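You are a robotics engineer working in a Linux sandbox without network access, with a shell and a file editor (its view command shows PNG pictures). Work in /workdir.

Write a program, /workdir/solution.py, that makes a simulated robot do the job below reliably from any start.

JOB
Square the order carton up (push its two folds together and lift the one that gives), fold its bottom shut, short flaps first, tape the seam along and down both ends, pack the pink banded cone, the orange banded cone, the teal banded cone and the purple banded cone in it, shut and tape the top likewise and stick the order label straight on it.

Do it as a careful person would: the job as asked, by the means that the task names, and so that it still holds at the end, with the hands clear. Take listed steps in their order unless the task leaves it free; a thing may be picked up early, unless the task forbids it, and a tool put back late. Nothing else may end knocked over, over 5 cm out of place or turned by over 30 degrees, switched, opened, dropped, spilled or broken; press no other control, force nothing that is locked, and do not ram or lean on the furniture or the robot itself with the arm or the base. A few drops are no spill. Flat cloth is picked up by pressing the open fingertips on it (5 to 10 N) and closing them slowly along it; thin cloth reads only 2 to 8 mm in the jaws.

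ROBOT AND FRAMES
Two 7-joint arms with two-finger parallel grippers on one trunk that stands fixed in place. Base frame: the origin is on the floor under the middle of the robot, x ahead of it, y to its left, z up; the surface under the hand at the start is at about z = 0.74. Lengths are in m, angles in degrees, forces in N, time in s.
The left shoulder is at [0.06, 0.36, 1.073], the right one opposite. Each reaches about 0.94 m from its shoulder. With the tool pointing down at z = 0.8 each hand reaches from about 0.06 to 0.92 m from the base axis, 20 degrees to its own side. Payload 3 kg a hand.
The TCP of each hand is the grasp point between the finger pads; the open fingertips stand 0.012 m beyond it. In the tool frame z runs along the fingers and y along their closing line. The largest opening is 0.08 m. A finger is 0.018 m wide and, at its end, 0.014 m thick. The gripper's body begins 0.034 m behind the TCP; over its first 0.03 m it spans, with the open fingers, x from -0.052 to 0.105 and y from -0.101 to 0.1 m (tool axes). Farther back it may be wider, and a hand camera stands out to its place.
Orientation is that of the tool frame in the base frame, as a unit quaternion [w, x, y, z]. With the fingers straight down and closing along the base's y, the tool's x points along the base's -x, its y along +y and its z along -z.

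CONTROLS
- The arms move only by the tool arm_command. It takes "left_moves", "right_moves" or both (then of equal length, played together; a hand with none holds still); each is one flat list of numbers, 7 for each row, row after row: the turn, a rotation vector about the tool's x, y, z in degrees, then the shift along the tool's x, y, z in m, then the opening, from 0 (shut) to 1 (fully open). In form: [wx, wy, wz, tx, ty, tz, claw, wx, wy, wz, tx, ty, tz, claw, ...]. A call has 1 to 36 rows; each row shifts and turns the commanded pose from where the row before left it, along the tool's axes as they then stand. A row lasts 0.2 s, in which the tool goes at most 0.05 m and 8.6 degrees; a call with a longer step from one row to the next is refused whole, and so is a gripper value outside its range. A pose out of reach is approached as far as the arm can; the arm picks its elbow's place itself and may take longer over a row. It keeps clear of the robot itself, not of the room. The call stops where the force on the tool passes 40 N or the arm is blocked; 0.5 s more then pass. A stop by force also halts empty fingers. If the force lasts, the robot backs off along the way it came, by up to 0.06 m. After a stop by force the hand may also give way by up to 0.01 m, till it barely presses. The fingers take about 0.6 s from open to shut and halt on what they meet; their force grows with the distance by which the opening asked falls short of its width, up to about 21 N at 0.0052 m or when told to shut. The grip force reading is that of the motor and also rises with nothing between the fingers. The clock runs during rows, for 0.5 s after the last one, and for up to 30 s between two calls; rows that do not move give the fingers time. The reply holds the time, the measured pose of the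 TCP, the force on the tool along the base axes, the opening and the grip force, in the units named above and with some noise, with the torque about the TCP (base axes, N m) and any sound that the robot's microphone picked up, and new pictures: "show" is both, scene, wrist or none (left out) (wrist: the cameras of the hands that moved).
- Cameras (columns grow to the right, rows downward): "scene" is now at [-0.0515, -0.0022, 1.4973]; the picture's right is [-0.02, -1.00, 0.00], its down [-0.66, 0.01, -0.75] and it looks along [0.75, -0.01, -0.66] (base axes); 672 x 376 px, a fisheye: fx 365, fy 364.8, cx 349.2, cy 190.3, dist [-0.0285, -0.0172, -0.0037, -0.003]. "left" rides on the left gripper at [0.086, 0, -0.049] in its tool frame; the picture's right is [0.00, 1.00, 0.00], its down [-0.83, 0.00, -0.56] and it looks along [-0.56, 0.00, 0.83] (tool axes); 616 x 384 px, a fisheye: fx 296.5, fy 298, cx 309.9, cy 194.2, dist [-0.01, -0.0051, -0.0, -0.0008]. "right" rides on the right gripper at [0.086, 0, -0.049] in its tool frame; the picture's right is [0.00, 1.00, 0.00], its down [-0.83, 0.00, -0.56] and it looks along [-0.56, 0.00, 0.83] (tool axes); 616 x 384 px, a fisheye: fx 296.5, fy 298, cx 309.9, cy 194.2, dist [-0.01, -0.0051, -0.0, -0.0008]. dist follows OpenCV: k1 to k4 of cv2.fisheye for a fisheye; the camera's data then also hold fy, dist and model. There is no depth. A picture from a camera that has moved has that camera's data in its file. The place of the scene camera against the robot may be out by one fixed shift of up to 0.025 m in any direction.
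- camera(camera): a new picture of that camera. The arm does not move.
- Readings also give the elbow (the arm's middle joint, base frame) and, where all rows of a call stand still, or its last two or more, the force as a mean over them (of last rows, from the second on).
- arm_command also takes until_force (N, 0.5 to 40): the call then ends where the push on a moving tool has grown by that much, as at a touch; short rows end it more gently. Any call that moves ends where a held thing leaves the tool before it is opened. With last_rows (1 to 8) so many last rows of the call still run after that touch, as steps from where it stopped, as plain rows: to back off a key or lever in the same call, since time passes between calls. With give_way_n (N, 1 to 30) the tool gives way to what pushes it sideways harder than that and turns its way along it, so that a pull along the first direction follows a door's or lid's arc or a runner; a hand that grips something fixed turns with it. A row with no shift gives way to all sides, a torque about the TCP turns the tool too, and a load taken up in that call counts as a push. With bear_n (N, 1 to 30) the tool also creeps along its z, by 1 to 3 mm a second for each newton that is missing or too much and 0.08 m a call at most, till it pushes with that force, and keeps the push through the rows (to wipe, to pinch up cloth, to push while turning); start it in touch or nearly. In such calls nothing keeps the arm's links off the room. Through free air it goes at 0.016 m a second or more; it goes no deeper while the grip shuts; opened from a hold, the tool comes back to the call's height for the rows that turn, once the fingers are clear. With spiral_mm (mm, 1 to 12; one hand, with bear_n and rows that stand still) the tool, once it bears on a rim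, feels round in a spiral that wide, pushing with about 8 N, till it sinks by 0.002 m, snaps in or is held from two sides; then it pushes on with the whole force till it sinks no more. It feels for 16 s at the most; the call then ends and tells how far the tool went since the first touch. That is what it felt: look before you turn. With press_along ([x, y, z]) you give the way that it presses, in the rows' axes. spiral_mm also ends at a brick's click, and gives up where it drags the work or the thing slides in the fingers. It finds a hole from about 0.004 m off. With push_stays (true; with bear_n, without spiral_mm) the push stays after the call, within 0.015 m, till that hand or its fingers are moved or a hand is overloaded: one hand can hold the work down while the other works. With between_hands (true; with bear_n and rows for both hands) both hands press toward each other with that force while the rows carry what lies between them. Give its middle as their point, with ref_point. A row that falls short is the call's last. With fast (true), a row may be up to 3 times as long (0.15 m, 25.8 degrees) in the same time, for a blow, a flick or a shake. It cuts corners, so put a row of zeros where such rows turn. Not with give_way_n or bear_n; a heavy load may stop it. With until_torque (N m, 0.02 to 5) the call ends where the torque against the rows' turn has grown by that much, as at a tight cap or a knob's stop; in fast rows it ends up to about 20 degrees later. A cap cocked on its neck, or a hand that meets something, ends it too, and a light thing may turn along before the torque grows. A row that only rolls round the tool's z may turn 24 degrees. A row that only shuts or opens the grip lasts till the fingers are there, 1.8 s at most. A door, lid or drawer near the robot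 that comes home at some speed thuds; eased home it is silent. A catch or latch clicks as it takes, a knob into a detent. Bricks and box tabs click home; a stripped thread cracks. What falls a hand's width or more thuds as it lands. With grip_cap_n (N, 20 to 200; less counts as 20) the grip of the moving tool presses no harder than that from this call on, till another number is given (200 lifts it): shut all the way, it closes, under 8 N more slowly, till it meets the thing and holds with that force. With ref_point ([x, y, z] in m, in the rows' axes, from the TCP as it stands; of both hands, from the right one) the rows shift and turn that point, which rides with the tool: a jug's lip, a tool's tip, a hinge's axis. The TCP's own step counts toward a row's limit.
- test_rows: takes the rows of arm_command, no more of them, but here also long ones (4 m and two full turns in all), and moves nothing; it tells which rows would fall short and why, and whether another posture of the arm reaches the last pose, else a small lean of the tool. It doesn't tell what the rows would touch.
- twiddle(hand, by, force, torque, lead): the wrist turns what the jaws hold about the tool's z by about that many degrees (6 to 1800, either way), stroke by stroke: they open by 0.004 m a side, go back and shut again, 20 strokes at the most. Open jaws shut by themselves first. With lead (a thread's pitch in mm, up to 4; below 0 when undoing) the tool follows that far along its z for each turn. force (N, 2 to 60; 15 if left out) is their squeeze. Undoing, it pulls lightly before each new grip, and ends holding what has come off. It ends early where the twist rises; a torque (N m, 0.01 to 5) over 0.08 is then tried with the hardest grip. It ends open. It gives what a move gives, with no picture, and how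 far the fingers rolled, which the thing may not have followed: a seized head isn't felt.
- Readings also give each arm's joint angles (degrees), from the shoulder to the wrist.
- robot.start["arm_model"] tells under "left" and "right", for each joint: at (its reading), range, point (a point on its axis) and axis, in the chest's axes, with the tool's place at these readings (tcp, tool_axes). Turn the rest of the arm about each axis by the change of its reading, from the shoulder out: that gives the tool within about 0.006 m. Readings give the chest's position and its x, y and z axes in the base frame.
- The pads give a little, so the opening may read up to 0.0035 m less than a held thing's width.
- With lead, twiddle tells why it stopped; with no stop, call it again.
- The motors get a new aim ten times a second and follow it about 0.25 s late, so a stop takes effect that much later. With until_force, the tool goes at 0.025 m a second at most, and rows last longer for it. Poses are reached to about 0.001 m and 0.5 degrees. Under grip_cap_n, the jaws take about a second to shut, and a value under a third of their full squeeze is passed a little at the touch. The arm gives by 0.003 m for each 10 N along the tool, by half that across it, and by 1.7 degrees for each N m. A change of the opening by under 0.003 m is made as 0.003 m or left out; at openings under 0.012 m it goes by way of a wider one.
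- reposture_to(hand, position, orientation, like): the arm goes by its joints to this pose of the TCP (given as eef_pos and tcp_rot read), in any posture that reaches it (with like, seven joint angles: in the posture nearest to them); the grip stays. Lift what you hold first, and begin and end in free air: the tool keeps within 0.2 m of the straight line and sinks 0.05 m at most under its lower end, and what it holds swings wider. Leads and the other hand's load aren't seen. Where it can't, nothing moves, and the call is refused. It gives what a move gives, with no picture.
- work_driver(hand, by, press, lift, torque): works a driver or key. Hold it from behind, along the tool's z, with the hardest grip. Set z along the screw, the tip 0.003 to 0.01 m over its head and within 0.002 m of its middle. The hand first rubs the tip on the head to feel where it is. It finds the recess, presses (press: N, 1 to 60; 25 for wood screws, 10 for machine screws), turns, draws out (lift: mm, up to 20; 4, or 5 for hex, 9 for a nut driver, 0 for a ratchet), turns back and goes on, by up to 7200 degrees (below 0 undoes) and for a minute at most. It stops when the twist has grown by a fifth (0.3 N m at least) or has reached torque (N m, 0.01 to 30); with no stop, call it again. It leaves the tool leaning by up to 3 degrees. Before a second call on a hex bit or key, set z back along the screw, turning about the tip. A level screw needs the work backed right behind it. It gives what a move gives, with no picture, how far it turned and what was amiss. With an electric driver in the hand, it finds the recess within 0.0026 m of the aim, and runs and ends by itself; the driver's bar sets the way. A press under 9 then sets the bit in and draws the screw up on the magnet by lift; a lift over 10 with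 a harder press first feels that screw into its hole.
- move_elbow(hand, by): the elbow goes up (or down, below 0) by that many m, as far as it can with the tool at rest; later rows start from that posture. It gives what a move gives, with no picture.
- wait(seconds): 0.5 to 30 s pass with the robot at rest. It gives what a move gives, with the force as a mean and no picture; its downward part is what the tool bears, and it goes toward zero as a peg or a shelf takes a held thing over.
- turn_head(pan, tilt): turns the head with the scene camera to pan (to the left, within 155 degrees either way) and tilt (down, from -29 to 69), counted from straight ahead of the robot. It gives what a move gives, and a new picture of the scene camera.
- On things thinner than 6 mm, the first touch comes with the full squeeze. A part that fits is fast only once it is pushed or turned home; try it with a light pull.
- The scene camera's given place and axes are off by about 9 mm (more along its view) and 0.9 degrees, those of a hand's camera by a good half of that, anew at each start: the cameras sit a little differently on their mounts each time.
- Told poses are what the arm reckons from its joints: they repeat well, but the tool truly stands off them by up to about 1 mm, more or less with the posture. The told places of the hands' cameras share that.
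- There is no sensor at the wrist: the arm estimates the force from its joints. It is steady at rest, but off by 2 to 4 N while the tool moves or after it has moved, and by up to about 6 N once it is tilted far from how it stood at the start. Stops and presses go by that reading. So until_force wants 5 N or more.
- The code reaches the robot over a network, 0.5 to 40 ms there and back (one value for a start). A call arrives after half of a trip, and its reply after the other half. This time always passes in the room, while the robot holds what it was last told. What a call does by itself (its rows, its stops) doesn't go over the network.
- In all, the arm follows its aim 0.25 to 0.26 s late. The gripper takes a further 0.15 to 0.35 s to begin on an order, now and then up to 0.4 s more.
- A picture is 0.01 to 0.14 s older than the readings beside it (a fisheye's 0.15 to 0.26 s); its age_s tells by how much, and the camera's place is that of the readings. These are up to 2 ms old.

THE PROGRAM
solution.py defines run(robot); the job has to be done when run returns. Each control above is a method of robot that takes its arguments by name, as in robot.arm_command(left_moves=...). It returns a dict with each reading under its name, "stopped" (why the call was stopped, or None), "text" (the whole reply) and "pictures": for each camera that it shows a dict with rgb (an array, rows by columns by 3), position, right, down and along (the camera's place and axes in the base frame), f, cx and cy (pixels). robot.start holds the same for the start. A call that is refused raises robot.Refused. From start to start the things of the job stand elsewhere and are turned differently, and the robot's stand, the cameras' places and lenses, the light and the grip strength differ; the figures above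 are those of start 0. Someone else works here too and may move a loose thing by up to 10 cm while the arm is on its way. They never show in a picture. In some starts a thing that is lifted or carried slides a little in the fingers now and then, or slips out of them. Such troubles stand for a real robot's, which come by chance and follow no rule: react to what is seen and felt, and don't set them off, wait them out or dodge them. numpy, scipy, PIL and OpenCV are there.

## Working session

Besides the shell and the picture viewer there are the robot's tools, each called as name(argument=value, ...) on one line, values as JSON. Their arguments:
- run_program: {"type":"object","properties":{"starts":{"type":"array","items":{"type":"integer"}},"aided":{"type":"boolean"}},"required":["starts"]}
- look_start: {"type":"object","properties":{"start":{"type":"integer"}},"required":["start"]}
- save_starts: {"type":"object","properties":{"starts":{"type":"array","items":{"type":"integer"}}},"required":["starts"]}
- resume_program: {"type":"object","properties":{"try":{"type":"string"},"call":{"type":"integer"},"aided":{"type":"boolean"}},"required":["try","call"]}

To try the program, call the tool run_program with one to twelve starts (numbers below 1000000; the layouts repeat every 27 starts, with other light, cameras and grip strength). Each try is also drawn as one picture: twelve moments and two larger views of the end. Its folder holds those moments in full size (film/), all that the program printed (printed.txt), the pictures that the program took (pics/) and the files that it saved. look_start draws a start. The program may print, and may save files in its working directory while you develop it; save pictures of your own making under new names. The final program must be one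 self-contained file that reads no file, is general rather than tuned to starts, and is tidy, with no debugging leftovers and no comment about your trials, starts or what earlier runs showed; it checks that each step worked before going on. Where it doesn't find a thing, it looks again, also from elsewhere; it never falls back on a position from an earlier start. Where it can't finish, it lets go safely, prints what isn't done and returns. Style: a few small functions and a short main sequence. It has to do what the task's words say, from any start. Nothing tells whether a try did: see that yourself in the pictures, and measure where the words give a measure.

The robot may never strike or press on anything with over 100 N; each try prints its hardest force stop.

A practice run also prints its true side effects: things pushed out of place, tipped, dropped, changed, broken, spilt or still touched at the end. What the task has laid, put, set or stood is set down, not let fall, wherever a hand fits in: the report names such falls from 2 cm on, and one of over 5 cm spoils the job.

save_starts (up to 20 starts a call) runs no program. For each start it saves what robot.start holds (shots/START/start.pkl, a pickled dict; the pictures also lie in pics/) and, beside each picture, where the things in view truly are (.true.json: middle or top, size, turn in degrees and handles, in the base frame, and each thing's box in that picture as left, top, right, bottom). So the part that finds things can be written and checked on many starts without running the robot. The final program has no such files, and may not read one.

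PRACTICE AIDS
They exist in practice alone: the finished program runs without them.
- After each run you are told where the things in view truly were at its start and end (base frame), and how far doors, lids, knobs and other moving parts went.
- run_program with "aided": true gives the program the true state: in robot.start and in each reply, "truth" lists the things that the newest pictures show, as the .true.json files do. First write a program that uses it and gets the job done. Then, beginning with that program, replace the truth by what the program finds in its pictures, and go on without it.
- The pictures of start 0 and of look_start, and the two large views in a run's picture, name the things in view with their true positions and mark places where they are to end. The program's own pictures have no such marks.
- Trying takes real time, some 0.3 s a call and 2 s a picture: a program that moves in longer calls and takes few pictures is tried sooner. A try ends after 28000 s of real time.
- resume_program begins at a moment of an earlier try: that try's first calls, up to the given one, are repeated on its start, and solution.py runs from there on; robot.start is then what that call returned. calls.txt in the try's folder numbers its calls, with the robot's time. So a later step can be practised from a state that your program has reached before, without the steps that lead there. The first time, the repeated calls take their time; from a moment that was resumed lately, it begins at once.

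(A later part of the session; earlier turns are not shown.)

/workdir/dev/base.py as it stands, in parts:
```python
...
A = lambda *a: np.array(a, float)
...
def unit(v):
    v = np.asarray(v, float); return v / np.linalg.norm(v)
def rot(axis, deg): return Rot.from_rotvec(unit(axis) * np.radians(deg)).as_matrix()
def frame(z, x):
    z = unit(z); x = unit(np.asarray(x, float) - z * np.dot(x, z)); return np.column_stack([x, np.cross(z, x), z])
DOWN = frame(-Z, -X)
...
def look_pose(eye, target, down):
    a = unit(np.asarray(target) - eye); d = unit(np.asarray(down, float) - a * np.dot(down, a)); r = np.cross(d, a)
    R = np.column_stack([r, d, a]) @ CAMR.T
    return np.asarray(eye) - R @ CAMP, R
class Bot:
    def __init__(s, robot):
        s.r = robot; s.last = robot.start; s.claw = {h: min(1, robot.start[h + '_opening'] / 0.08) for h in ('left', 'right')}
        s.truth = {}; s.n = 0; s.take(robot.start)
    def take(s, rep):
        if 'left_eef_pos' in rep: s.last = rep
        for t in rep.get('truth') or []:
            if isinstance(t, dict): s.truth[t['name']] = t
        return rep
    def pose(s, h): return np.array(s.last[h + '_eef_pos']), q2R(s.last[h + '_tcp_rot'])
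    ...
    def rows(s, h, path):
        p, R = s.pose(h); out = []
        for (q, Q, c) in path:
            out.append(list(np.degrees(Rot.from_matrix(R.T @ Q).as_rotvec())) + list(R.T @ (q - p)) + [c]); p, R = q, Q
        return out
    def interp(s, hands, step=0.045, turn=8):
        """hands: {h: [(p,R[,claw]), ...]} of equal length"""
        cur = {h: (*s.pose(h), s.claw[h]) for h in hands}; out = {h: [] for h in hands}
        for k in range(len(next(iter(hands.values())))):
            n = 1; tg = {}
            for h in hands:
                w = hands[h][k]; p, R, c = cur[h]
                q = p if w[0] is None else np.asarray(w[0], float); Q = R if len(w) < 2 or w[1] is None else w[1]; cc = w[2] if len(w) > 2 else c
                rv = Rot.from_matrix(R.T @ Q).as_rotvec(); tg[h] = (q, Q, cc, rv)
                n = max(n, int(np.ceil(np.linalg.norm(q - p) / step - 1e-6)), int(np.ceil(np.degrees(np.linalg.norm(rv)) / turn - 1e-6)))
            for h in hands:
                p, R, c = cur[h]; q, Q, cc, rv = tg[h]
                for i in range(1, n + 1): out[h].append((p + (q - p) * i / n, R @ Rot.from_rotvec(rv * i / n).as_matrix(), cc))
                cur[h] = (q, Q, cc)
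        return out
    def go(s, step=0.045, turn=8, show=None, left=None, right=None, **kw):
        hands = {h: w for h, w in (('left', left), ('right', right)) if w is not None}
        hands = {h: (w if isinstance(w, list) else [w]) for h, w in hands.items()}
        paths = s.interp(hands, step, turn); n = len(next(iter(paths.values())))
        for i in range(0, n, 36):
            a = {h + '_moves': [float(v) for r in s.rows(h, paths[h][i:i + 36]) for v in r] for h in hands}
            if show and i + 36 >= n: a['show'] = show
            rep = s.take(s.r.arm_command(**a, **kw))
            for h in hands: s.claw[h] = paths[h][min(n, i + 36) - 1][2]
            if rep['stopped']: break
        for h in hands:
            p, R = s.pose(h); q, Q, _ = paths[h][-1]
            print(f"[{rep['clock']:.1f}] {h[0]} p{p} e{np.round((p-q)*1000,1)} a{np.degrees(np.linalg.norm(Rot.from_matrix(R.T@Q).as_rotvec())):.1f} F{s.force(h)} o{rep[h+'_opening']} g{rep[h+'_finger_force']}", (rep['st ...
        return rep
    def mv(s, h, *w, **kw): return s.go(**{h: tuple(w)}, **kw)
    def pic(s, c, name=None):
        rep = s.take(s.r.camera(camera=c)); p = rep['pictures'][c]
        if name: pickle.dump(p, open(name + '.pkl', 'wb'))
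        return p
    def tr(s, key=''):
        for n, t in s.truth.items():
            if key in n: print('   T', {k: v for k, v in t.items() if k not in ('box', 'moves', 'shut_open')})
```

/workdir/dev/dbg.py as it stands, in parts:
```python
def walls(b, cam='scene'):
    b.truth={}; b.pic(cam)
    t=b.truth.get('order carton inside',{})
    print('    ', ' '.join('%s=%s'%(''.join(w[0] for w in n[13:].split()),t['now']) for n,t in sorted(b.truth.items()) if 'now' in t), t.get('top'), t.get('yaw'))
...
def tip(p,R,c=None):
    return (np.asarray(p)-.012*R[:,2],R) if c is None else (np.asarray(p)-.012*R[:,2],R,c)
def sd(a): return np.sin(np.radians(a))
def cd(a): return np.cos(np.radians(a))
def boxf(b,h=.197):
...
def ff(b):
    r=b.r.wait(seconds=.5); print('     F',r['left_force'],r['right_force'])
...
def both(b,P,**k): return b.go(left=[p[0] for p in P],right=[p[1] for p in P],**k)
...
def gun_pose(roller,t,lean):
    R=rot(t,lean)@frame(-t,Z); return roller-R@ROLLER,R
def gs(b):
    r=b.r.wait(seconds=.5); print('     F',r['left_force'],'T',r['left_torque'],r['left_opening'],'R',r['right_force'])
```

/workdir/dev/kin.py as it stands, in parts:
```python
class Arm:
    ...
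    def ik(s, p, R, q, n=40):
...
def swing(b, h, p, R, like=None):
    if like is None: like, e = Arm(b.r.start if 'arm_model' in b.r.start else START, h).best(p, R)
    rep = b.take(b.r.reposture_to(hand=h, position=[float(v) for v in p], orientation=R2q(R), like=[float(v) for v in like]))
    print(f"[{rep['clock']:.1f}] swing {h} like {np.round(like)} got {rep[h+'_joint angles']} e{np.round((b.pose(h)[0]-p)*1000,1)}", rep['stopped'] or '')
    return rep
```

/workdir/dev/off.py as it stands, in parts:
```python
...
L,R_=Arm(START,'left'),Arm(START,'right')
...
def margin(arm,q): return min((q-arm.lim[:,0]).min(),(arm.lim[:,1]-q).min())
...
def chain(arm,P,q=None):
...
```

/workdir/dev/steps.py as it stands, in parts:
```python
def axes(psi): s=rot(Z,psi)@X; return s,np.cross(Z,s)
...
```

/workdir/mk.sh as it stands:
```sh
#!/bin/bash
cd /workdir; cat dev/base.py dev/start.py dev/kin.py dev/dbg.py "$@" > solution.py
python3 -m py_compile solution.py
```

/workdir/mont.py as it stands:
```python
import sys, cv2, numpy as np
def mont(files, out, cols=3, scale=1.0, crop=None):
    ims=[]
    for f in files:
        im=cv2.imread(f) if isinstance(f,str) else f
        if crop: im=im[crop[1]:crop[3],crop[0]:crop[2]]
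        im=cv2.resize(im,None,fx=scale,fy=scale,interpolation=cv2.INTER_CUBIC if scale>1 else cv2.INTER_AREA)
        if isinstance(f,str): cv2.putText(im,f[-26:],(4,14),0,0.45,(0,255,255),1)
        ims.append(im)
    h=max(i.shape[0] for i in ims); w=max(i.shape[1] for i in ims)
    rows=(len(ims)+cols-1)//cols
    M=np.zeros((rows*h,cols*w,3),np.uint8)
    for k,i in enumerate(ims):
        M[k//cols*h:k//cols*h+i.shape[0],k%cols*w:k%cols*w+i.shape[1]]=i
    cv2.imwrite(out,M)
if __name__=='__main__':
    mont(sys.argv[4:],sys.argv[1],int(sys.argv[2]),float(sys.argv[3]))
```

```bash
cd /workdir; cat > /tmp/f.py <<'E'
exec(open('/workdir/dev/off.py').read()); exec(open('/workdir/dev/steps.py').read())
c=A(.6,.06,.937)
for psi in (17,5):
  s,t=axes(psi)
  for tau0 in (35,):
    for h,arm,o in (('L',L,t),('R',R_,-t)):
      for cam in (1,-1):
        for sg in (1,-1):
            P=[]
            for ph in np.linspace(0,180,13):
                Q=rot(t,sg*ph); tau=tau0*cd(ph); z=np.interp(ph,(0,30,150,180),(.885,.98,.98,.795))
                R=Q@frame(-o*cd(tau)-Z*sd(tau),Z*cam); P.append(tip(A(c[0],c[1],z)+o*.08,R))
            best=None
            for q5 in (-100,-50,0,50,100):
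              for q7 in (-150,-45,60):
                q,e=arm.ik(*P[6],[10,15,0,115,q5,60,q7],30)
                if e>1e-3: continue
                ch=chain(arm,P,q); m=min(margin(arm,x[0]) for x in ch); E=max(x[1] for x in ch)
                if best is None or (E>2e-3,-m)<best[0]: best=((E>2e-3,-m),E,ch)
            if best: print(psi,tau0,h,'camup0' if cam>0 else 'camdn0',sg,'m %.0f E %.4f'%(-best[0][1],best[1]),best[2][0][0].round(),best[2][6][0].round(),best[2][-1][0].round())
E
python3 /tmp/f.py
```

```text
17 35 L camup0 -1 m 31 E 0.0000 [ 14.  16.  -0. 133.  95.  45.  39.] [  4.  15.   0. 137. 108.  80. -63.] [  14.   30.    0.  128.  103.   46. -153.]
17 35 L camdn0 1 m 31 E 0.0000 [  14.   16.    0.  133.   95.   45. -141.] [  4.  15.   0. 137. 108.  80. -63.] [ 14.  30.  -0. 128. 103.  46.  27.]
17 35 R camup0 -1 m 53 E 0.0000 [ 19.  35.  -0. 102.  66.  64.  49.] [ 12.  38.   0.  99.  86.  94. -47.] [  19.   46.    0.   97.   69.   61. -137.]
17 35 R camdn0 1 m 53 E 0.0000 [  19.   35.    0.  102.   66.   64. -131.] [ 12.  38.   0.  99.  86.  94. -47.] [19. 46. -0. 97. 69. 61. 43.]
5 35 L camup0 -1 m 38 E 0.0000 [ 10.  21.  -0. 126.  80.  53.  42.] [  1.  22.   0. 126.  95.  87. -58.] [  11.   33.    0.  121.   86.   52. -148.]
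5 35 L camdn0 1 m 38 E 0.0000 [  10.   21.    0.  126.   80.   53. -138.] [  1.  22.   0. 126.  95.  87. -58.] [ 11.  33.  -0. 121.  86.  52.  32.]
5 35 R camup0 -1 m 51 E 0.0000 [ 21.  29.  -0. 112.  77.  54.  48.] [ 13.  30.   0. 113.  96.  85. -53.] [  21.   41.    0.  108.   82.   53. -141.]
5 35 R camdn0 1 m 51 E 0.0000 [  21.   29.    0.  112.   77.   54. -132.] [ 13.  30.   0. 113.  96.  85. -53.] [ 21.  41.  -0. 108.  82.  53.  39.]
```

```bash
cd /workdir; cat >> dev/steps.py <<'E'
def flip(b,c,s,c2=None,s2=None,grip=.007):
    t=np.cross(Z,s); c2=c if c2 is None else c2; s2=s if s2 is None else s2
    def at(ph,z,gap=-grip,k=0):
        cc=c+(c2-c)*k; ss=unit(s+(s2-s)*k); t=np.cross(Z,ss); out=[]
        for o in (t,-t):
            tau=35*cd(ph); R=rot(t,ph)@frame(-o*cd(tau)-Z*sd(tau),-Z)
            out.append(tip(A(cc[0],cc[1],z)+o*(.079+.009*abs(sd(tau))+gap),R,1))
        return out
    l,r=at(0,1.05,.04); swing(b,'left',*l[:2],like=[14,16,0,133,95,45,-141]); swing(b,'right',*r[:2],like=[19,35,0,102,66,64,-131])
    both(b,[at(0,1.05,.04),at(0,.895,.02)]); both(b,[at(0,.895)],step=.005); ff(b); walls(b)
    both(b,[at(0,.93)],step=.01); ff(b); walls(b)
    both(b,[at(ph,np.interp(ph,(0,30,150,180),(.93,.98,.98,.9)),k=ph/180) for ph in range(15,91,15)]); ff(b); walls(b)
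    both(b,[at(ph,np.interp(ph,(0,30,150,180),(.93,.98,.98,.9)),k=ph/180) for ph in range(105,181,15)]); ff(b); walls(b)
    both(b,[at(180,.81,k=1)],step=.02); both(b,[at(180,.793,k=1)],step=.005); ff(b); walls(b)
    both(b,[at(180,.793,.02,k=1)],step=.005); both(b,[at(180,1.05,.05,k=1)]); walls(b)
E
cat > dev/e18.py <<'E'
def run(robot):
    b = Bot(robot); b.claw={'left':0,'right':1}
    c=A(.606,.063,.937); s,t=axes(17.7)
    b.mv('right',A(.5,-.2,1.1))
    G=rot(Z,2); p=A(.6125,.3665,.77)
    b.mv('left',*gun_pose(c+t*.2+Z*.05,t,0)); swing(b,'left',p+Z*.25,G@DOWN); b.mv('left',p+Z*.02,G@DOWN); b.mv('left',p,G@DOWN,step=.005); gs(b); b.mv('left',None,None,.8); b.mv('left',p+Z*.25,None,1)
    try:
        swing(b,'left',*look_pose(c+s*.19+t*.12+Z*.03,c+s*.1-Z*.03,-t*.3-Z)); b.pic('left')
        b.mv('left',b.pose('left')[0]+t*.1+Z*.08)
    except robot.Refused as e: print(e)
    flip(b,c,s)
E
./mk.sh dev/steps.py dev/e18.py
```

```text
(no output)
```

resume_program(try="030_start16", call=203, aided=true)

```text
start 16: the program ran to its end; ended at 301 s after 33 calls; force stops 1, the hardest at 42 N; side effects: none; picture: runs/031_start16/film.png
truly, at the start (base frame, m): pink banded cone middle [0.682, -0.276, 0.787], turned -107.0 degrees; order carton inside top [0.6, 0.175, 0.818], turned -90.0 degrees; orange banded cone middle [0.563, -0.308, 0.787], turned 139.0 degrees; teal banded cone middle [0.482, -0.264, 0.787], turned 120.0 degrees; purple banded cone middle [0.495, -0.177, 0.787], turned -10.0 degrees; order label middle [0.765, -0.175, 0.815], turned -90.0 degrees; order carton left wall middle [0.655, 0.205, 0.748], turned to 2.0 degrees (shut 90.0, open 0.0); order carton left bottom flap middle [0.56, 0.205,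 0.748], turned to 0.0 degrees (shut 90.0, open 0.0); order carton front bottom flap middle [0.556, 0.175, 0.742], turned to 0.0 degrees (shut 90.0, open 0.0); order carton back wall middle [0.655, 0.025, 0.751], turned to 178.0 degrees (shut 90.0, open 0.0); order carton back bottom flap middle [0.556, 0.025, 0.751], turned to 0.0 degrees (shut 90.0, open 0.0); order carton left top flap middle [0.75, 0.205, 0.748], turned to 0.0 degrees (shut 90.0, open 0.0); order carton front top flap middle [0.754, 0.175, 0.742], turned to 0.0 degrees (shut 90.0, open 0.0); order carton right wall middle [0.655, -0.005, 0.744], turned to 2.0 degrees (shut 90.0, open 0.0); order carton right bottom flap middle [0.56, -0.005, 0.744], turned to -0.0 degrees (shut 90.0, open 0.0); order carton back top flap middle [0.754, 0.025, 0.751], turned to 0.0 degrees (shut 90.0, open 0.0)
truly, at the end (base frame, m): order carton middle [0.483, 0.106, 0.849], turned -72.0 degrees; pink banded cone middle [0.682, -0.276, 0.787], turned -107.0 degrees; orange banded cone middle [0.563, -0.308, 0.787], turned 139.0 degrees; teal banded cone middle [0.482, -0.264, 0.787], turned 120.0 degrees; purple banded cone middle [0.495, -0.177, 0.787], turned -10.0 degrees; order label middle [0.765, -0.175, 0.815], turned -90.0 degrees; order carton right wall middle [0.506, 0.032, 0.955], turned to 89.8 degrees (shut 90.0, open 0.0); order carton right bottom flap middle [0.56, 0.049, 0.917], turned to 90.0 degrees (shut 90.0, open 0.0); order carton back bottom flap middle [0.575, 0.014, 0.849], turned to 90.2 degrees (shut 90.0, open 0.0); order carton front bottom flap middle [0.552, 0.088, 0.849], turned to 90.3 degrees (shut 90.0, open 0.0); order carton back wall middle [0.529, -0.041, 0.848], turned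 to 90.2 degrees (shut 90.0, open 0.0); order carton right top flap middle [0.415, 0.004, 0.955], turned to 0.9 degrees (shut 90.0, open 0.0); order carton front top flap middle [0.388, 0.076, 0.849], turned to -0.5 degrees (shut 90.0, open 0.0); order carton back top flap middle [0.435, -0.07, 0.848], turned to 0.8 degrees (shut 90.0, open 0.0); order carton left bottom flap middle [0.56, 0.05, 0.78], turned to 90.0 degrees (shut 90.0, open 0.0); label feeder middle [0.791, -0.175, 0.777], turned -90.0 degrees
truly, parts that move: order carton left wall turns from 90 (shut) to 0 (open) degrees: 2 at the start, 2 to 89.8 on the way, 89.8 at the end; order carton left bottom flap turns from 90 (shut) to 0 (open) degrees: 0 at the start, 0 to 90.3 on the way, 90 at the end; order carton front bottom flap turns from 90 (shut) to 0 (open) degrees: 0 at the start, 0 to 90.3 on the way, 90.3 at the end; order carton back wall turns from 90 (shut) to 0 (open) degrees: 178 at the start, 90.2 to 178 on the way, 90.2 at the end; order carton back bottom flap turns from 90 (shut) to 0 (open) degrees: 0 at the start, 0 to 90.3 on the way, 90.2 at the end; order carton left top flap turns from 90 (shut) to 0 (open) degrees: 0 at the start, -1 to 0 on the way, -0.9 at the end; order carton front top flap turns from 90 (shut) to 0 (open) degrees: 0 at the start, -0.8 to 1.2 on the way, -0.5 at the end; order carton right wall turns from 90 (shut) to 0 (open) degrees: 2 at the start, 2 to 89.8 on the way, 89.8 at the end
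 p[0.5799 0.1525 0.9016] e[ 0.3  6.6 -0.3] a0.4 F[-1.  10.1  0.7] o0.08 g0.2  
[281.4] r p[ 0.6348 -0.0271  0.9008] e[ 2.4 -7.2 -1.1] a0.5 F[-3.  -9.2 -0.5] o0.08 g0.0  
     F [-1.1, 10.3, 0.6] [-3.1, -9.4, -0.4]
     bbf=90.3 btf=0.9 bw=90.2 fbf=90.3 ftf=1.2 lbf=90.1 lw=89.8 rbf=90.1 rw=89.8 [0.606, 0.063, 0.931] -162.0
[283.8] l p[0.5794 0.1512 0.9366] e[-0.2  5.3 -0.3] a0.4 F[-4.7 22.   1.1] o0.08 g0.1  
[283.8] r p[ 0.6365 -0.0268  0.9372] e[ 4.1 -6.9  0.3] a0.3 F[  0.2 -21.   -2. ] o0.08 g0.1  
     F [-4.6, 21.8, 1.1] [0.2, -21.0, -1.9]
     bbf=90.3 btf=0.9 bw=90.2 fbf=90.3 ftf=1.1 lbf=90.0 lw=89.8 rbf=90.0 rw=89.8 [0.606, 0.063, 0.931] -162.0
[287.9] l p[0.5841 0.1479 0.989 ] e[3.6 4.9 9. ] a19.5 F[2.1 2.7 3.4] o0.0794 g0.1 stopped in row 13 (left hand): the force on the tool passed its limit at 42 N (the readings are from after the 
[287.9] r p[ 0.6389 -0.0195  0.9901] e[ 7.4 -2.5 10.1] a20.7 F[-9.7  1.2 -1.9] o0.0796 g0.0 stopped in row 13 (left hand): the force on the tool passed its limit at 42 N (the readings are from after the 
     F [2.9, 2.5, 0.3] [-9.0, -0.7, -1.3]
     bbf=90.3 btf=0.8 bw=90.2 fbf=90.3 ftf=-0.8 lbf=90.0 lw=89.8 rbf=90.0 rw=89.8 [0.565, 0.05, 0.932] -162.0
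[293.0] l p[0.5785 0.1501 0.9052] e[-1.1  4.2 -1.7] a1.2 F[-0.8 10.9 -0.4] o0.08 g0.1  
[293.0] r p[ 0.6337 -0.0254  0.9052] e[ 1.3 -5.5 -1.7] a0.7 F[-2.8 -9.7 -2.7] o0.08 g0.1  
     F [-0.7, 10.6, -0.5] [-3.7, -10.3, -3.9]
     bbf=90.2 btf=0.8 bw=90.2 fbf=90.3 ftf=-0.5 lbf=90.0 ltf=-0.9 lw=89.8 rbf=90.0 [0.531, 0.04, 0.949] -163.0
[295.6] l p[0.5788 0.1489 0.8173] e[-0.8  3.   0.4] a0.8 F[-3.  18.4  1. ] o0.08 g0.0  
[295.6] r p[ 0.6353 -0.0244  0.8189] e[ 2.9 -4.5  2. ] a0.8 F[  0.8 -18.3   0.1] o0.08 g0.1  
[296.9] l p[0.5793 0.1495 0.7999] e[-0.3  3.6  0. ] a0.4 F[-5.1 25.   2. ] o0.08 g0.1  
[296.9] r p[ 0.6343 -0.0243  0.799 ] e[ 1.9 -4.4 -0.9] a0.5 F[  1.2 -24.6   0.1] o0.08 g0.1  
     F [-5.2, 25.1, 1.5] [1.3, -24.4, -0.5]
     bbf=90.2 btf=0.8 bw=90.2 fbf=90.3 ftf=-0.5 lbf=90.0 lw=89.8 rbf=90.0 rw=89.8 None None
[299.5] l p[0.5732 0.158  0.8001] e[  1.9 -13.6   0.2] a2.0 F[ 4.2 -0.2  2.5] o0.08 g0.0  
[299.5] r p[ 0.6333 -0.0293  0.799 ] e[-7.4 16.3 -0.9] a1.6 F[-6.2  0.3 -1. ] o0.08 g0.2  
[301.4] l p[0.561  0.2005 1.0574] e[-1.2  0.3  0.5] a0.3 F[ 3.1 -0.6  1.1] o0.08 g0.1  
[301.4] r p[ 0.649  -0.0747  1.0574] e[-0.8 -0.5  0.5] a0.3 F[-5.9 -0.5 -1.2] o0.08 g0.0  
     bbf=90.2 btf=0.8 bw=90.2 fbf=90.3 ftf=-0.5 lbf=90.0 rbf=90.0 rtf=0.9 rw=89.8 None None
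```

```bash
cd /workdir; head -20 runs/031_start16/printed.txt | cut -c1-200; ls runs/031_start16/pics | tail -12; f=$(ls runs/031_start16/pics/*left.png | tail -1); python3 mont.py v/a.png 2 1 $f runs/031_start16/film/11*.png; grep -n . runs/031_start16/calls.txt | sed -n 203,222p
```

```text
[247.7] r p[ 0.5016 -0.1996  1.0998] e[ 1.6  0.4 -0.2] a0.2 F[-6.1  0.8 -3.8] o0.08 g0.1  
[249.5] l p[0.5133 0.2432 1.1692] e[-0.5 -0.3  0.2] a0.0 F[ 4.   0.2 -4.2] o0.0219 g30.0  
[252.7] swing left like [ -1.   4.  -0. 122.   0.  55.   1.] got [1.9, 4.3, -2.8, 120.9, 0.7, 55.5, 0.7] e[ 0.4  0.5 -0.1] 
[254.6] l p[0.6149 0.3678 0.7896] e[ 2.4  1.3 -0.4] a0.7 F[-0.7 -0.2 -4.3] o0.0219 g29.5  
[255.9] l p[0.6122 0.3667 0.7704] e[-0.3  0.2  0.4] a0.3 F[-0.3  0.5 -3. ] o0.0219 g30.2  
     F [-0.3, 0.3, -2.8] T [-0.09, 0.33, 0.24] 0.0219 R [-5.5, 0.7, -1.5]
[258.0] l p[0.613  0.3663 0.771 ] e[ 0.8 -0.4  0.6] a0.3 F[ 0.1 -1.5  1.6] o0.0642 g0.0  
[259.9] l p[0.6119 0.3678 1.0199] e[-0.6  1.3 -0.1] a0.0 F[ 0.2 -1.9  0.6] o0.08 g0.0  
[266.2] swing left like [ -3.  91.   0.  26.  88. 121.  54.] got [163.1, -99.7, -115.2, 27.5, 24.3, 109.2, 61.2] e[-0.9  0.2  0.4] 
[267.7] l p[0.7055 0.2647 0.9749] e[-0.4  0.1  0. ] a0.2 F[4.2 3.4 0.4] o0.08 g0.1  
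[273.1] swing left like [  14   16    0  133   95   45 -141] got [-6.8, -6.9, 14.2, 137.3, 75.8, 51.6, -117.4] e[ 0.2 -0.3  0. ] 
[278.1] swing right like [  19   35    0  102   66   64 -131] got [14.5, 23.0, -1.4, 97.3, 57.7, 76.6, -117.8] e[ 0.3  0.  -0.1] 
[279.7] l p[0.5703 0.1713 0.9016] e[-1.  -0.3 -0.3] a0.3 F[ 2.3 -0.4  1.2] o0.08 g0.1  
[279.7] r p[ 0.6411 -0.0452  0.903 ] e[0.4 0.4 1.1] a0.3 F[-5.6  0.6 -1.7] o0.08 g0.1  
[281.4] l p[0.5799 0.1525 0.9016] e[ 0.3  6.6 -0.3] a0.4 F[-1.  10.1  0.7] o0.08 g0.2  
[281.4] r p[ 0.6348 -0.0271  0.9008] e[ 2.4 -7.2 -1.1] a0.5 F[-3.  -9.2 -0.5] o0.08 g0.0  
     F [-1.1, 10.3, 0.6] [-3.1, -9.4, -0.4]
     bbf=90.3 btf=0.9 bw=90.2 fbf=90.3 ftf=1.2 lbf=90.1 lw=89.8 rbf=90.1 rw=89.8 [0.606, 0.063, 0.931] -162.0
[283.8] l p[0.5794 0.1512 0.9366] e[-0.2  5.3 -0.3] a0.4 F[-4.7 22.   1.1] o0.08 g0.1  
[283.8] r p[ 0.6365 -0.0268  0.9372] e[ 4.1 -6.9  0.3] a0.3 F[  0.2 -21.   -2. ] o0.08 g0.1  
269_scene.json
269_scene.png
272_scene.json
272_scene.png
275_scene.json
275_scene.png
278_scene.json
278_scene.png
282_scene.json
282_scene.png
285_scene.json
285_scene.png
203:203 245.9 s camera
204:204 247.7 s arm_command
205:205 249.5 s arm_command
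206:206 252.7 s reposture_to
207:207 254.6 s arm_command
208:208 255.9 s arm_command
209:209 256.9 s wait
210:210 258.0 s arm_command
211:211 259.9 s arm_command
212:212 266.2 s reposture_to
213:213 266.2 s camera
214:214 267.7 s arm_command
215:215 273.1 s reposture_to
216:216 278.1 s reposture_to
217:217 279.7 s arm_command
218:218 281.4 s arm_command
219:219 282.4 s wait
220:220 282.4 s camera
221:221 283.8 s arm_command
222:222 284.8 s wait
```

View /workdir/v/a.png

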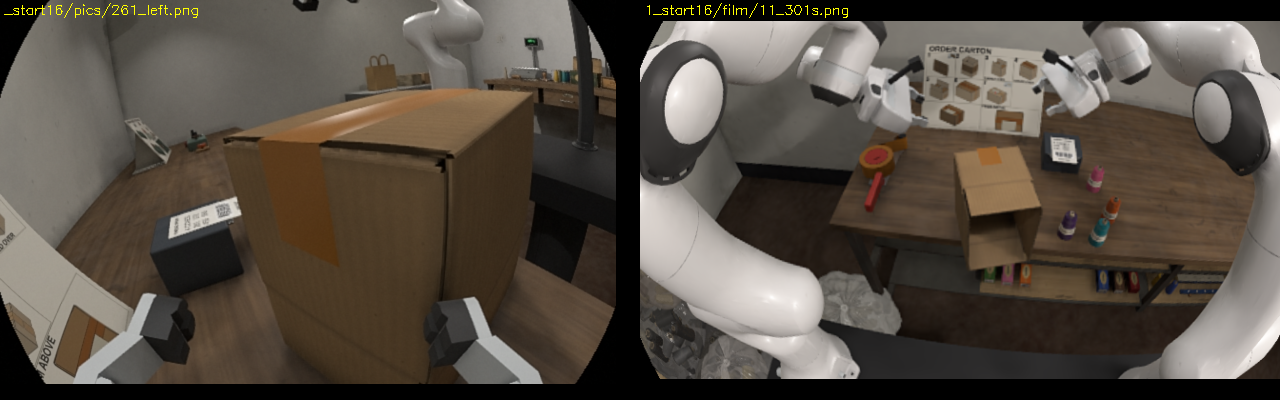

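```bash
cd /workdir; python3 - <<'E'
s=open('dev/base.py').read()
s=s.replace("s.truth = {}; s.n = 0; s.take(robot.start)","s.truth = {}; s.n = 0; s.take(robot.start); s.aim={h:s.pose(h) for h in s.claw}")
s=s.replace("p, R = s.pose(h); out = []","p, R = s.aim[h]; out = []")
s=s.replace("cur = {h: (*s.pose(h), s.claw[h])","cur = {h: (*s.aim[h], s.claw[h])")
s=s.replace("            if rep['stopped']: break","            for h in hands: s.aim[h] = s.pose(h) if rep['stopped'] else paths[h][min(n, i + 36) - 1][:2]\n            if rep['stopped']: break")
open('dev/base.py','w').write(s)
s=open('dev/kin.py').read()
s=s.replace("    print(f\"[{rep['clock']:.1f}] swing","    b.aim[h]=(np.asarray(p,float),R)\n    print(f\"[{rep['clock']:.1f}] swing")
open('dev/kin.py','w').write(s)
E
cat >> dev/steps.py <<'E'
def in_flap(hinge,out,a,r,R,gap=0,finger=0):
    d=Z*cd(a)+out*sd(a); n=-out*cd(a)+Z*sd(a)
    p=hinge+r*d+n*(.002+gap+abs(n@R[:,0])*.009+abs(n@R[:,1])*.007)
    return p-.012*R[:,2]+finger*.047*R[:,1]*np.sign(R[:,1]@out),R,1
def splay(b,c,s):
    t=np.cross(Z,s); RL=frame(-Z*cd(15)-t*sd(15),t); RR=rot(Z,180)@RL
    def at(a,gap=0,dz=0): return in_flap(c+t*.077+Z*dz,t,a,.058,RL,gap),in_flap(c-t*.077+Z*dz,-t,a,.058,RR,gap)
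    l,r=at(0,.0,.07); swing(b,'left',*l[:2]); swing(b,'right',*r[:2]); both(b,[at(0,.004,.07),at(0,.004)],step=.02)
    both(b,[at(a) for a in range(15,106,15)],step=.02); ff(b); walls(b)
    both(b,[at(a) for a in (90,70)]+[at(50,.01,.1)],step=.02); walls(b)
    RL=rot(t,5)@frame(-Z,t*cd(20)+s*sd(20)); RR=rot(Z,180)@RL
    def at(a,gap=0,dz=0): return in_flap(c+s*.107+Z*(dz-.004),s,a,.058,RL,gap,1),in_flap(c-s*.107+Z*(dz-.004),-s,a,.058,RR,gap,1)
    b.go(left=(b.aim['left'][0]+t*.1,),right=(b.aim['right'][0]-t*.1,))
    l,r=at(0,.01,.07); swing(b,'left',*l[:2]); swing(b,'right',*r[:2]); both(b,[at(0,.01,.07),at(0,.01)],step=.02)
    both(b,[at(a) for a in range(15,106,15)],step=.02); ff(b); walls(b)
    both(b,[at(a) for a in (90,70)]+[at(50,.01,.1)],step=.02); walls(b)
E
cat > dev/e19.py <<'E'
def run(robot):
    b = Bot(robot)
    c=A(.606,.063,.937); s,t=axes(17.7)
    flip(b,c,s)
    c,s,t=boxf(b,.125); b.tr('top flap'); b.tr('inside')
    splay(b,c,s); b.tr('cone')
E
./mk.sh dev/steps.py dev/e19.py
```

```text
(no output)
```

resume_program(try="031_start16", call=211, aided=true)

```text
start 16: the program ran to its end; ended at 317 s after 40 calls; force stops 3, the hardest at 58 N; side effects: none; picture: runs/032_start16/film.png
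truly, at the start (base frame, m): pink banded cone middle [0.682, -0.276, 0.787], turned -107.0 degrees; order carton inside top [0.6, 0.175, 0.818], turned -90.0 degrees; orange banded cone middle [0.563, -0.308, 0.787], turned 139.0 degrees; teal banded cone middle [0.482, -0.264, 0.787], turned 120.0 degrees; purple banded cone middle [0.495, -0.177, 0.787], turned -10.0 degrees; order label middle [0.765, -0.175, 0.815], turned -90.0 degrees; order carton left wall middle [0.655, 0.205, 0.748], turned to 2.0 degrees (shut 90.0, open 0.0); order carton left bottom flap middle [0.56, 0.205, 0.748], turned to 0.0 degrees (shut 90.0, open 0.0); order carton front bottom flap middle [0.556, 0.175, 0.742], turned to 0.0 degrees (shut 90.0, open 0.0); order carton back wall middle [0.655, 0.025, 0.751], turned to 178.0 degrees (shut 90.0, open 0.0); order carton back bottom flap middle [0.556, 0.025, 0.751], turned to 0.0 degrees (shut 90.0, open 0.0); order carton left top flap middle [0.75, 0.205, 0.748], turned to 0.0 degrees (shut 90.0, open 0.0); order carton front top flap middle [0.754, 0.175, 0.742], turned to 0.0 degrees (shut 90.0, open 0.0); order carton right wall middle [0.655, -0.005, 0.744], turned to 2.0 degrees (shut 90.0, open 0.0); order carton right bottom flap middle [0.56, -0.005, 0.744], turned to -0.0 degrees (shut 90.0, open 0.0); order carton back top flap middle [0.754, 0.025, 0.751], turned to 0.0 degrees (shut 90.0, open 0.0)
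truly, at the end (base frame, m): order carton middle [0.514, 0.123, 0.849], turned -72.0 degrees; pink banded cone middle [0.682, -0.276, 0.787], turned -107.0 degrees; orange banded cone middle [0.563, -0.308, 0.787], turned 139.0 degrees; teal banded cone middle [0.482, -0.264, 0.787], turned 120.0 degrees; purple banded cone middle [0.495, -0.177, 0.787], turned -10.0 degrees; order label middle [0.765, -0.175, 0.815], turned -90.0 degrees; order carton right top flap middle [0.451, 0.02, 0.94], turned to 23.7 degrees (shut 90.0, open 0.0); order carton right wall middle [0.538, 0.048, 0.955], turned to 89.1 degrees (shut 90.0, open 0.0); order carton front top flap middle [0.42, 0.092, 0.849], turned to 0.6 degrees (shut 90.0, open 0.0); order carton back top flap middle [0.467, -0.053, 0.848], turned to 0.2 degrees (shut 90.0, open 0.0); order carton back wall middle [0.561, -0.023, 0.848], turned to 90.9 degrees (shut 90.0, open 0.0); order carton left top flap middle [0.447, 0.022, 0.743], turned to 1.2 degrees (shut 90.0, open 0.0); order carton left wall middle [0.537, 0.051, 0.742], turned to 89.1 degrees (shut 90.0, open 0.0); label feeder middle [0.791, -0.175, 0.777], turned -90.0 degrees; leaflet middle [1.004, 0.1, 0.873], turned -90.0 degrees; red tape gun middle [0.644, 0.385, 0.769], turned 2.0 degrees
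truly, parts that move: order carton left wall turns from 90 (shut) to 0 (open) degrees: 2 at the start, 2 to 89.8 on the way, 89.1 at the end; order carton left bottom flap turns from 90 (shut) to 0 (open) degrees: 0 at the start, 0 to 90.3 on the way, 89.9 at the end; order carton front bottom flap turns from 90 (shut) to 0 (open) degrees: 0 at the start, 0 to 90.3 on the way, 90.2 at the end; order carton back wall turns from 90 (shut) to 0 (open) degrees: 178 at the start, 90.2 to 178 on the way, 90.9 at the end; order carton back bottom flap turns from 90 (shut) to 0 (open) degrees: 0 at the start, 0 to 90.3 on the way, 90.1 at the end; order carton left top flap turns from 90 (shut) to 0 (open) degrees: 0 at the start, 0 to 3.9 on the way, 1.2 at the end; order carton front top flap turns from 90 (shut) to 0 (open) degrees: 0 at the start, 0 to 1.2 on the way, 0.6 at the end; order carton right wall turns from 90 (shut) to 0 (open) degrees: 2 at the start, 2 to 89.8 on the way, 89.1 at the end
5 (left hand): the force on the tool passed its limit at 40 N (the readings are from after the  
[302.1] l p[0.4878 0.0953 0.9712] e[ 23.8 -67.  107.7] a1.4 F[ 2.7 -1.8  4.9] o0.08 g0.1 stopped in row 3 (right hand): the force on the tool passed its limit at 58 N (the readings are from after the 
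[302.1] r p[ 0.5266 -0.0301  0.9716] e[-19.4  68.2 108.1] a0.7 F[-2.  -0.1  6.1] o0.08 g0.1 stopped in row 3 (right hand): the force on the tool passed its limit at 58 N (the readings are from after the 
     F [2.7, -1.6, 5.4] [-2.1, 0.7, 6.0]
     bbf=90.2 btf=0.2 bw=90.3 fbf=90.3 ftf=0.6 lbf=90.0 lw=89.8 rbf=90.0 rtf=0.8 rw=89.7 None None
[304.1] l p[0.4875 0.0984 0.9706] e[ 16.2 -40.5 -58.1] a2.5 F[ 1.  -0.4  3.5] o0.08 g0.1 stopped in row 3 (right hand): the force on the tool passed its limit at 44 N (the readings are from after the 
[304.1] r p[ 0.5285 -0.0306  0.9716] e[-10.2  44.3 -57.1] a1.1 F[-1.5 -0.3  5.8] o0.08 g0.0 stopped in row 3 (right hand): the force on the tool passed its limit at 44 N (the readings are from after the 
     bbf=90.2 btf=0.2 bw=90.9 fbf=90.3 ftf=0.6 lbf=89.9 lw=89.1 rbf=89.9 rtf=0.8 rw=89.1 None None
[305.2] l p[0.4577 0.1939 0.9696] e[ 0.2  0.1 -1. ] a0.5 F[ 1.5 -1.7 -0.3] o0.08 g0.0  
[305.2] r p[ 0.5587 -0.1275  0.9694] e[ 0.2 -1.5 -2.2] a0.2 F[-2.5  0.4 -0.7] o0.08 g0.2  
[307.6] swing left like [ 27.  23.   0.  97.   4.  64. -67.] got [27.1, 23.5, -0.2, 96.5, 4.2, 63.6, -67.6] e[ 0.4 -0.2  0.1] 
[309.9] swing right like [ 50.  -7.   0. 140.  -4.  43. -35.] got [48.4, -7.0, 1.6, 139.7, -3.6, 43.0, -35.0] e[-0.1  0.  -0. ] 
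[311.5] l p[0.6344 0.0561 0.9277] e[0.2 0.3 0.6] a0.4 F[ 0.3 -0.1  0.8] o0.08 g0.0  
[311.5] r p[0.376  0.0091 0.9293] e[0.2 0.9 2.2] a0.7 F[-3.1  0.2  5.2] o0.08 g0.0  
[313.6] l p[0.7098 0.0791 0.8584] e[ 0.6 -0.3  0.8] a0.3 F[ 0.3 -1.4  0.7] o0.08 g0.1  
[313.6] r p[ 0.3006 -0.0153  0.8582] e[-0.2  0.1  0.6] a0.2 F[-1.1  0.1  0.5] o0.08 g0.0  
     F [0.1, -1.4, 0.6] [-1.1, 0.3, 0.1]
     bbf=90.1 bw=90.9 fbf=90.2 ftf=0.6 lbf=89.9 ltf=1.2 lw=89.1 rbf=89.9 rtf=23.7 rw=89.1 None None
[317.2] l p[0.6862 0.0724 1.0207] e[ 0.5  0.4 -0.1] a0.4 F[ 0.5 -0.1  0.2] o0.08 g0.2  
[317.2] r p[ 0.3251 -0.0078  1.0211] e[0.8 0.2 0.3] a0.3 F[-0.7  1.2 -1.2] o0.08 g0.1  
     bbf=90.1 bw=90.9 fbf=90.2 ftf=0.6 lbf=89.9 ltf=1.2 lw=89.1 rbf=89.9 rtf=23.7 rw=89.1 None None
   T {'name': 'teal banded cone', 'centre': [0.482, -0.264, 0.787], 'size': [0.046, 0.044, 0.095], 'yaw': 120.0, 'tilt': 0, 'foot_top_z': [0.74, 0.835]}
```

```bash
cd /workdir; head -36 runs/032_start16/printed.txt | cut -c1-200; python3 mont.py v/a.png 3 0.7 runs/032_start16/film/0[0-5]*.png
```

```text
[263.4] swing left like [  14   16    0  133   95   45 -141] got [-4.6, -6.9, 12.3, 137.4, 75.6, 51.0, -117.2] e[ 0.4 -0.4  0.1] 
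[268.4] swing right like [  19   35    0  102   66   64 -131] got [14.0, 23.0, -0.8, 97.3, 57.4, 76.7, -117.8] e[-0.1  0.   0.1] 
[269.9] l p[0.5715 0.1715 0.9019] e[ 0.2 -0.1  0. ] a0.2 F[ 2.9 -1.2  1.2] o0.08 g0.0  
[269.9] r p[ 0.641  -0.0459  0.9029] e[ 0.3 -0.3  1. ] a0.2 F[-4.7  1.7 -1.7] o0.08 g0.1  
[271.7] l p[0.5799 0.1521 0.9011] e[ 0.3  6.2 -0.8] a0.4 F[-1.3 11.3 -0.2] o0.08 g0.2  
[271.7] r p[ 0.6359 -0.0272  0.9019] e[ 3.5 -7.3  0. ] a0.3 F[ -2.3 -12.5  -1.9] o0.08 g0.1  
     F [-1.3, 11.3, -0.1] [-2.3, -12.5, -1.9]
     bbf=90.3 bw=90.2 fbf=90.3 ftf=1.2 lbf=90.1 lw=89.8 rbf=90.1 rtf=0.9 rw=89.8 [0.606, 0.063, 0.931] -162.0
[274.1] l p[0.5793 0.1521 0.9358] e[-0.3  6.2 -1.1] a0.4 F[-0.8 11.2 -0.5] o0.08 g0.1  
[274.1] r p[ 0.6363 -0.0269  0.9365] e[ 3.9 -7.  -0.4] a0.3 F[ -2.1 -11.5  -1.7] o0.08 g0.1  
     F [-0.8, 11.2, -0.3] [-2.2, -11.4, -1.5]
     bbf=90.3 bw=90.2 fbf=90.3 ftf=1.2 lbf=90.0 lw=89.8 rbf=90.0 rtf=0.9 rw=89.8 [0.606, 0.063, 0.931] -162.0
[278.8] l p[0.5814 0.1483 0.9817] e[0.9 5.3 1.7] a0.8 F[ 0.4 11.7  8. ] o0.0787 g0.1  
[278.8] r p[ 0.6359 -0.0232  0.9826] e[ 4.4 -6.2  2.6] a0.9 F[-3.2 -9.5  5.5] o0.0787 g0.0  
     F [2.0, 10.3, 6.5] [-3.9, -8.9, 4.3]
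     bbf=90.3 bw=90.2 fbf=90.3 ftf=0.8 lbf=90.0 lw=89.8 rbf=90.0 rtf=0.9 rw=89.8 [0.564, 0.05, 0.931] -162.0
[283.3] l p[0.5789 0.1505 0.9062] e[-0.7  4.6 -0.7] a0.8 F[ 0.3  9.  -0.2] o0.08 g0.0  
[283.3] r p[ 0.6346 -0.0255  0.9076] e[ 2.2 -5.6  0.7] a0.8 F[-3.  -8.5 -2.6] o0.08 g0.1  
     F [0.5, 9.0, -0.3] [-4.4, -8.4, -1.5]
     bbf=90.2 btf=0.2 bw=90.2 fbf=90.3 ftf=0.6 lbf=90.0 lw=89.8 rbf=90.0 rw=89.8 [0.54, 0.043, 0.936] -164.0
[285.9] l p[0.579  0.1503 0.8167] e[-0.6  4.4 -0.2] a0.7 F[-0.9  9.2  1.7] o0.08 g0.1  
[285.9] r p[ 0.6345 -0.0258  0.8179] e[ 2.1 -5.9  1. ] a0.7 F[-3.1 -8.4 -1.5] o0.08 g0.0  
[287.2] l p[0.5798 0.1502 0.8028] e[0.2 4.3 2.9] a0.9 F[ 0.5  8.  10.8] o0.08 g0.0  
[287.2] r p[ 0.6359 -0.0257  0.8055] e[ 3.5 -5.8  5.6] a0.9 F[ -2.8 -11.4   8.9] o0.08 g0.1  
     F [0.5, 8.1, 10.3] [-2.5, -10.6, 8.2]
     bbf=90.2 btf=0.2 bw=90.2 fbf=90.3 ftf=0.6 lbf=90.0 ltf=1.3 lw=89.8 rbf=90.0 rw=89.8 None None
[290.0] l p[0.5709 0.1715 0.7995] e[-0.4 -0.1 -0.4] a0.2 F[ 2.9 -1.1  0.7] o0.08 g0.0  
[290.0] r p[ 0.6412 -0.0461  0.8001] e[ 0.5 -0.5  0.2] a0.1 F[-6.5  1.  -1. ] o0.08 g0.1  
[291.8] l p[0.5617 0.2012 1.0567] e[-0.5  1.  -0.2] a0.1 F[ 2.  -0.5 -0.5] o0.08 g0.1  
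[291.8] r p[ 0.6498 -0.0747  1.0563] e[ 0.  -0.5 -0.6] a0.1 F[-7.7  0.  -3. ] o0.08 g0.0  
     bbf=90.2 btf=0.2 bw=90.2 fbf=90.3 ftf=0.6 lbf=90.0 rbf=90.0 rtf=0.9 rw=89.8 None None
     bbf=90.2 btf=0.2 bw=90.2 fbf=90.3 ftf=0.6 lbf=90.0 rbf=90.0 rtf=0.9 rw=89.8 None None
     box [0.505 0.032 0.865] 17.5
   T {'name': 'order carton right top flap', 'centre': [0.414, 0.003, 0.955], 'handles': [[0.386, -0.006, 0.954]], 'axis': [0.3, -0.95, 0.0], 'pivot': [0.451, 0.015, 0.955], 'now': 0.9}
   T {'name': 'order carton back top flap', 'centre': [0.434, -0.071, 0.848], 'handles': [[0.405, -0.08, 0.848]], 'axis': [0.0, 0.0, -1.0], 'pivot': [0.47, -0.06, 0.848], 'now': 0.2}
   T {'name': 'order carton front top flap', 'centre': [0.388, 0.075, 0.849], 'handles': [[0.36, 0.066, 0.849]], 'axis': [0.0, 0.0, 1.0], 'pivot': [0.424, 0.087, 0.849], 'now': 0.6}
```

View /workdir/v/a.png

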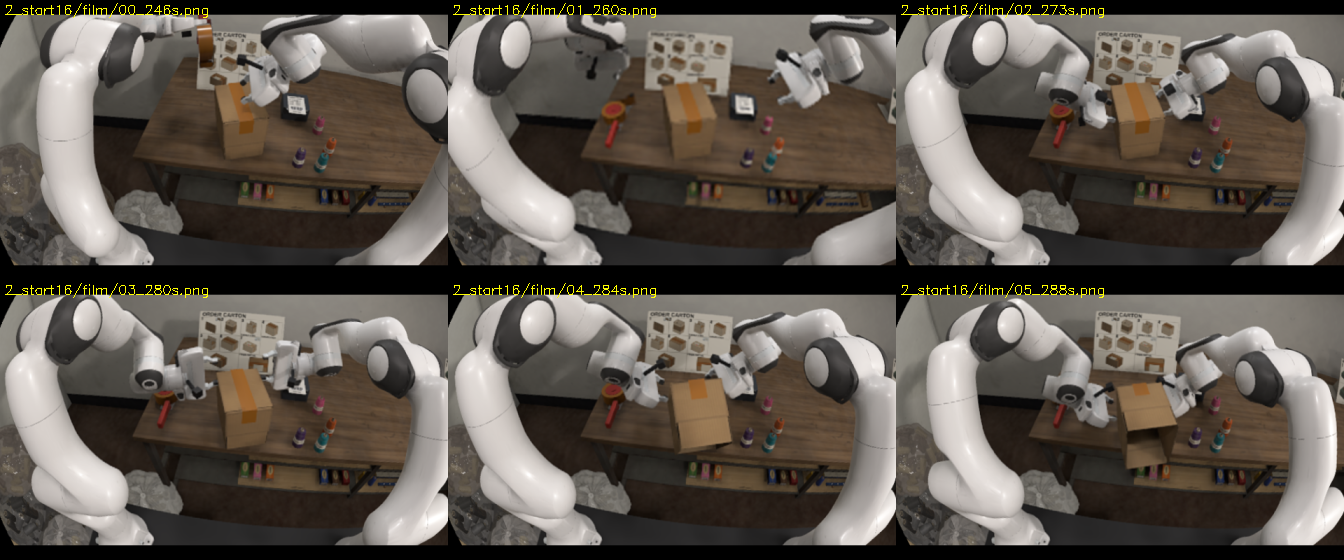

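```bash
cd /workdir; ls runs/032_start16/pics/*.png | head -8; python3 - <<'E'
import cv2,glob,numpy as np
f=sorted(glob.glob('runs/032_start16/pics/*scene.png'))
f=[x for x in f if int(x.split('/')[-1][:3])>250][:6]
print(f)
ims=[cv2.resize(cv2.imread(x)[30:250,200:440],None,fx=1.8,fy=1.8,interpolation=cv2.INTER_CUBIC) for x in f]
cv2.imwrite('v/a.png',np.vstack([np.hstack(ims[:3]),np.hstack(ims[3:6])]))
E
```

```text
runs/032_start16/pics/267_scene.png
runs/032_start16/pics/270_scene.png
runs/032_start16/pics/273_scene.png
runs/032_start16/pics/276_scene.png
runs/032_start16/pics/280_scene.png
runs/032_start16/pics/283_scene.png
runs/032_start16/pics/284_scene.png
runs/032_start16/pics/290_scene.png
['runs/032_start16/pics/267_scene.png', 'runs/032_start16/pics/270_scene.png', 'runs/032_start16/pics/273_scene.png', 'runs/032_start16/pics/276_scene.png', 'runs/032_start16/pics/280_scene.png', 'runs/032_start16/pics/283_scene.png']
```

View /workdir/v/a.png

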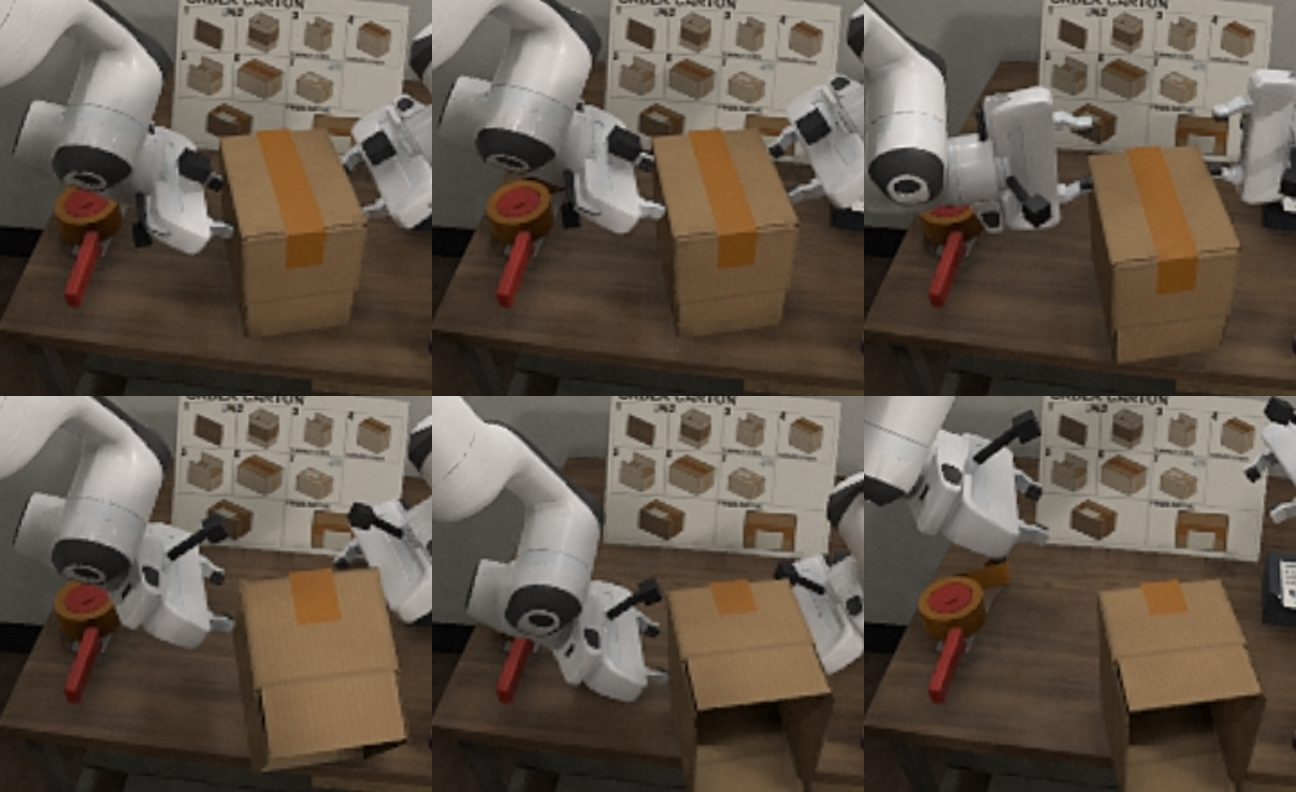

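```bash
cd /workdir; cat > dev/e20.py <<'E'
def run(robot):
    b = Bot(robot)
    c=A(.606,.063,.937); s,t=axes(17.7)
    def at(tau,z,gap,o=1):
        return [tip(A(c[0],c[1],z)+d*(.079+.009*abs(sd(tau))+gap),frame(-d*cd(tau)-Z*sd(tau),-Z),o) for d in (t,-t)]
    for tau,o in ((35,1),(35,1),(15,1),(0,1),(35,.5),(35,0)):
        both(b,[at(tau,.89,.015,o)]); both(b,[at(tau,.89,-.007,o)],step=.005)
        both(b,[at(tau,.91,-.007,o)],step=.005); b.truth={}; b.pic('scene'); print('LIFT',tau,o,[(n[13:],v['centre']) for n,v in b.truth.items() if 'bottom flap' in n][:2])
        both(b,[at(tau,.89,-.007,o)],step=.005); both(b,[at(tau,.89,.015,o)],step=.01)
E
./mk.sh dev/steps.py dev/e20.py; sed -n 210,216p runs/032_start16/calls.txt
```

```text
210 258.0 s arm_command
211 259.9 s arm_command
212 263.4 s reposture_to
213 268.4 s reposture_to
214 269.9 s arm_command
215 271.7 s arm_command
216 272.7 s wait
```

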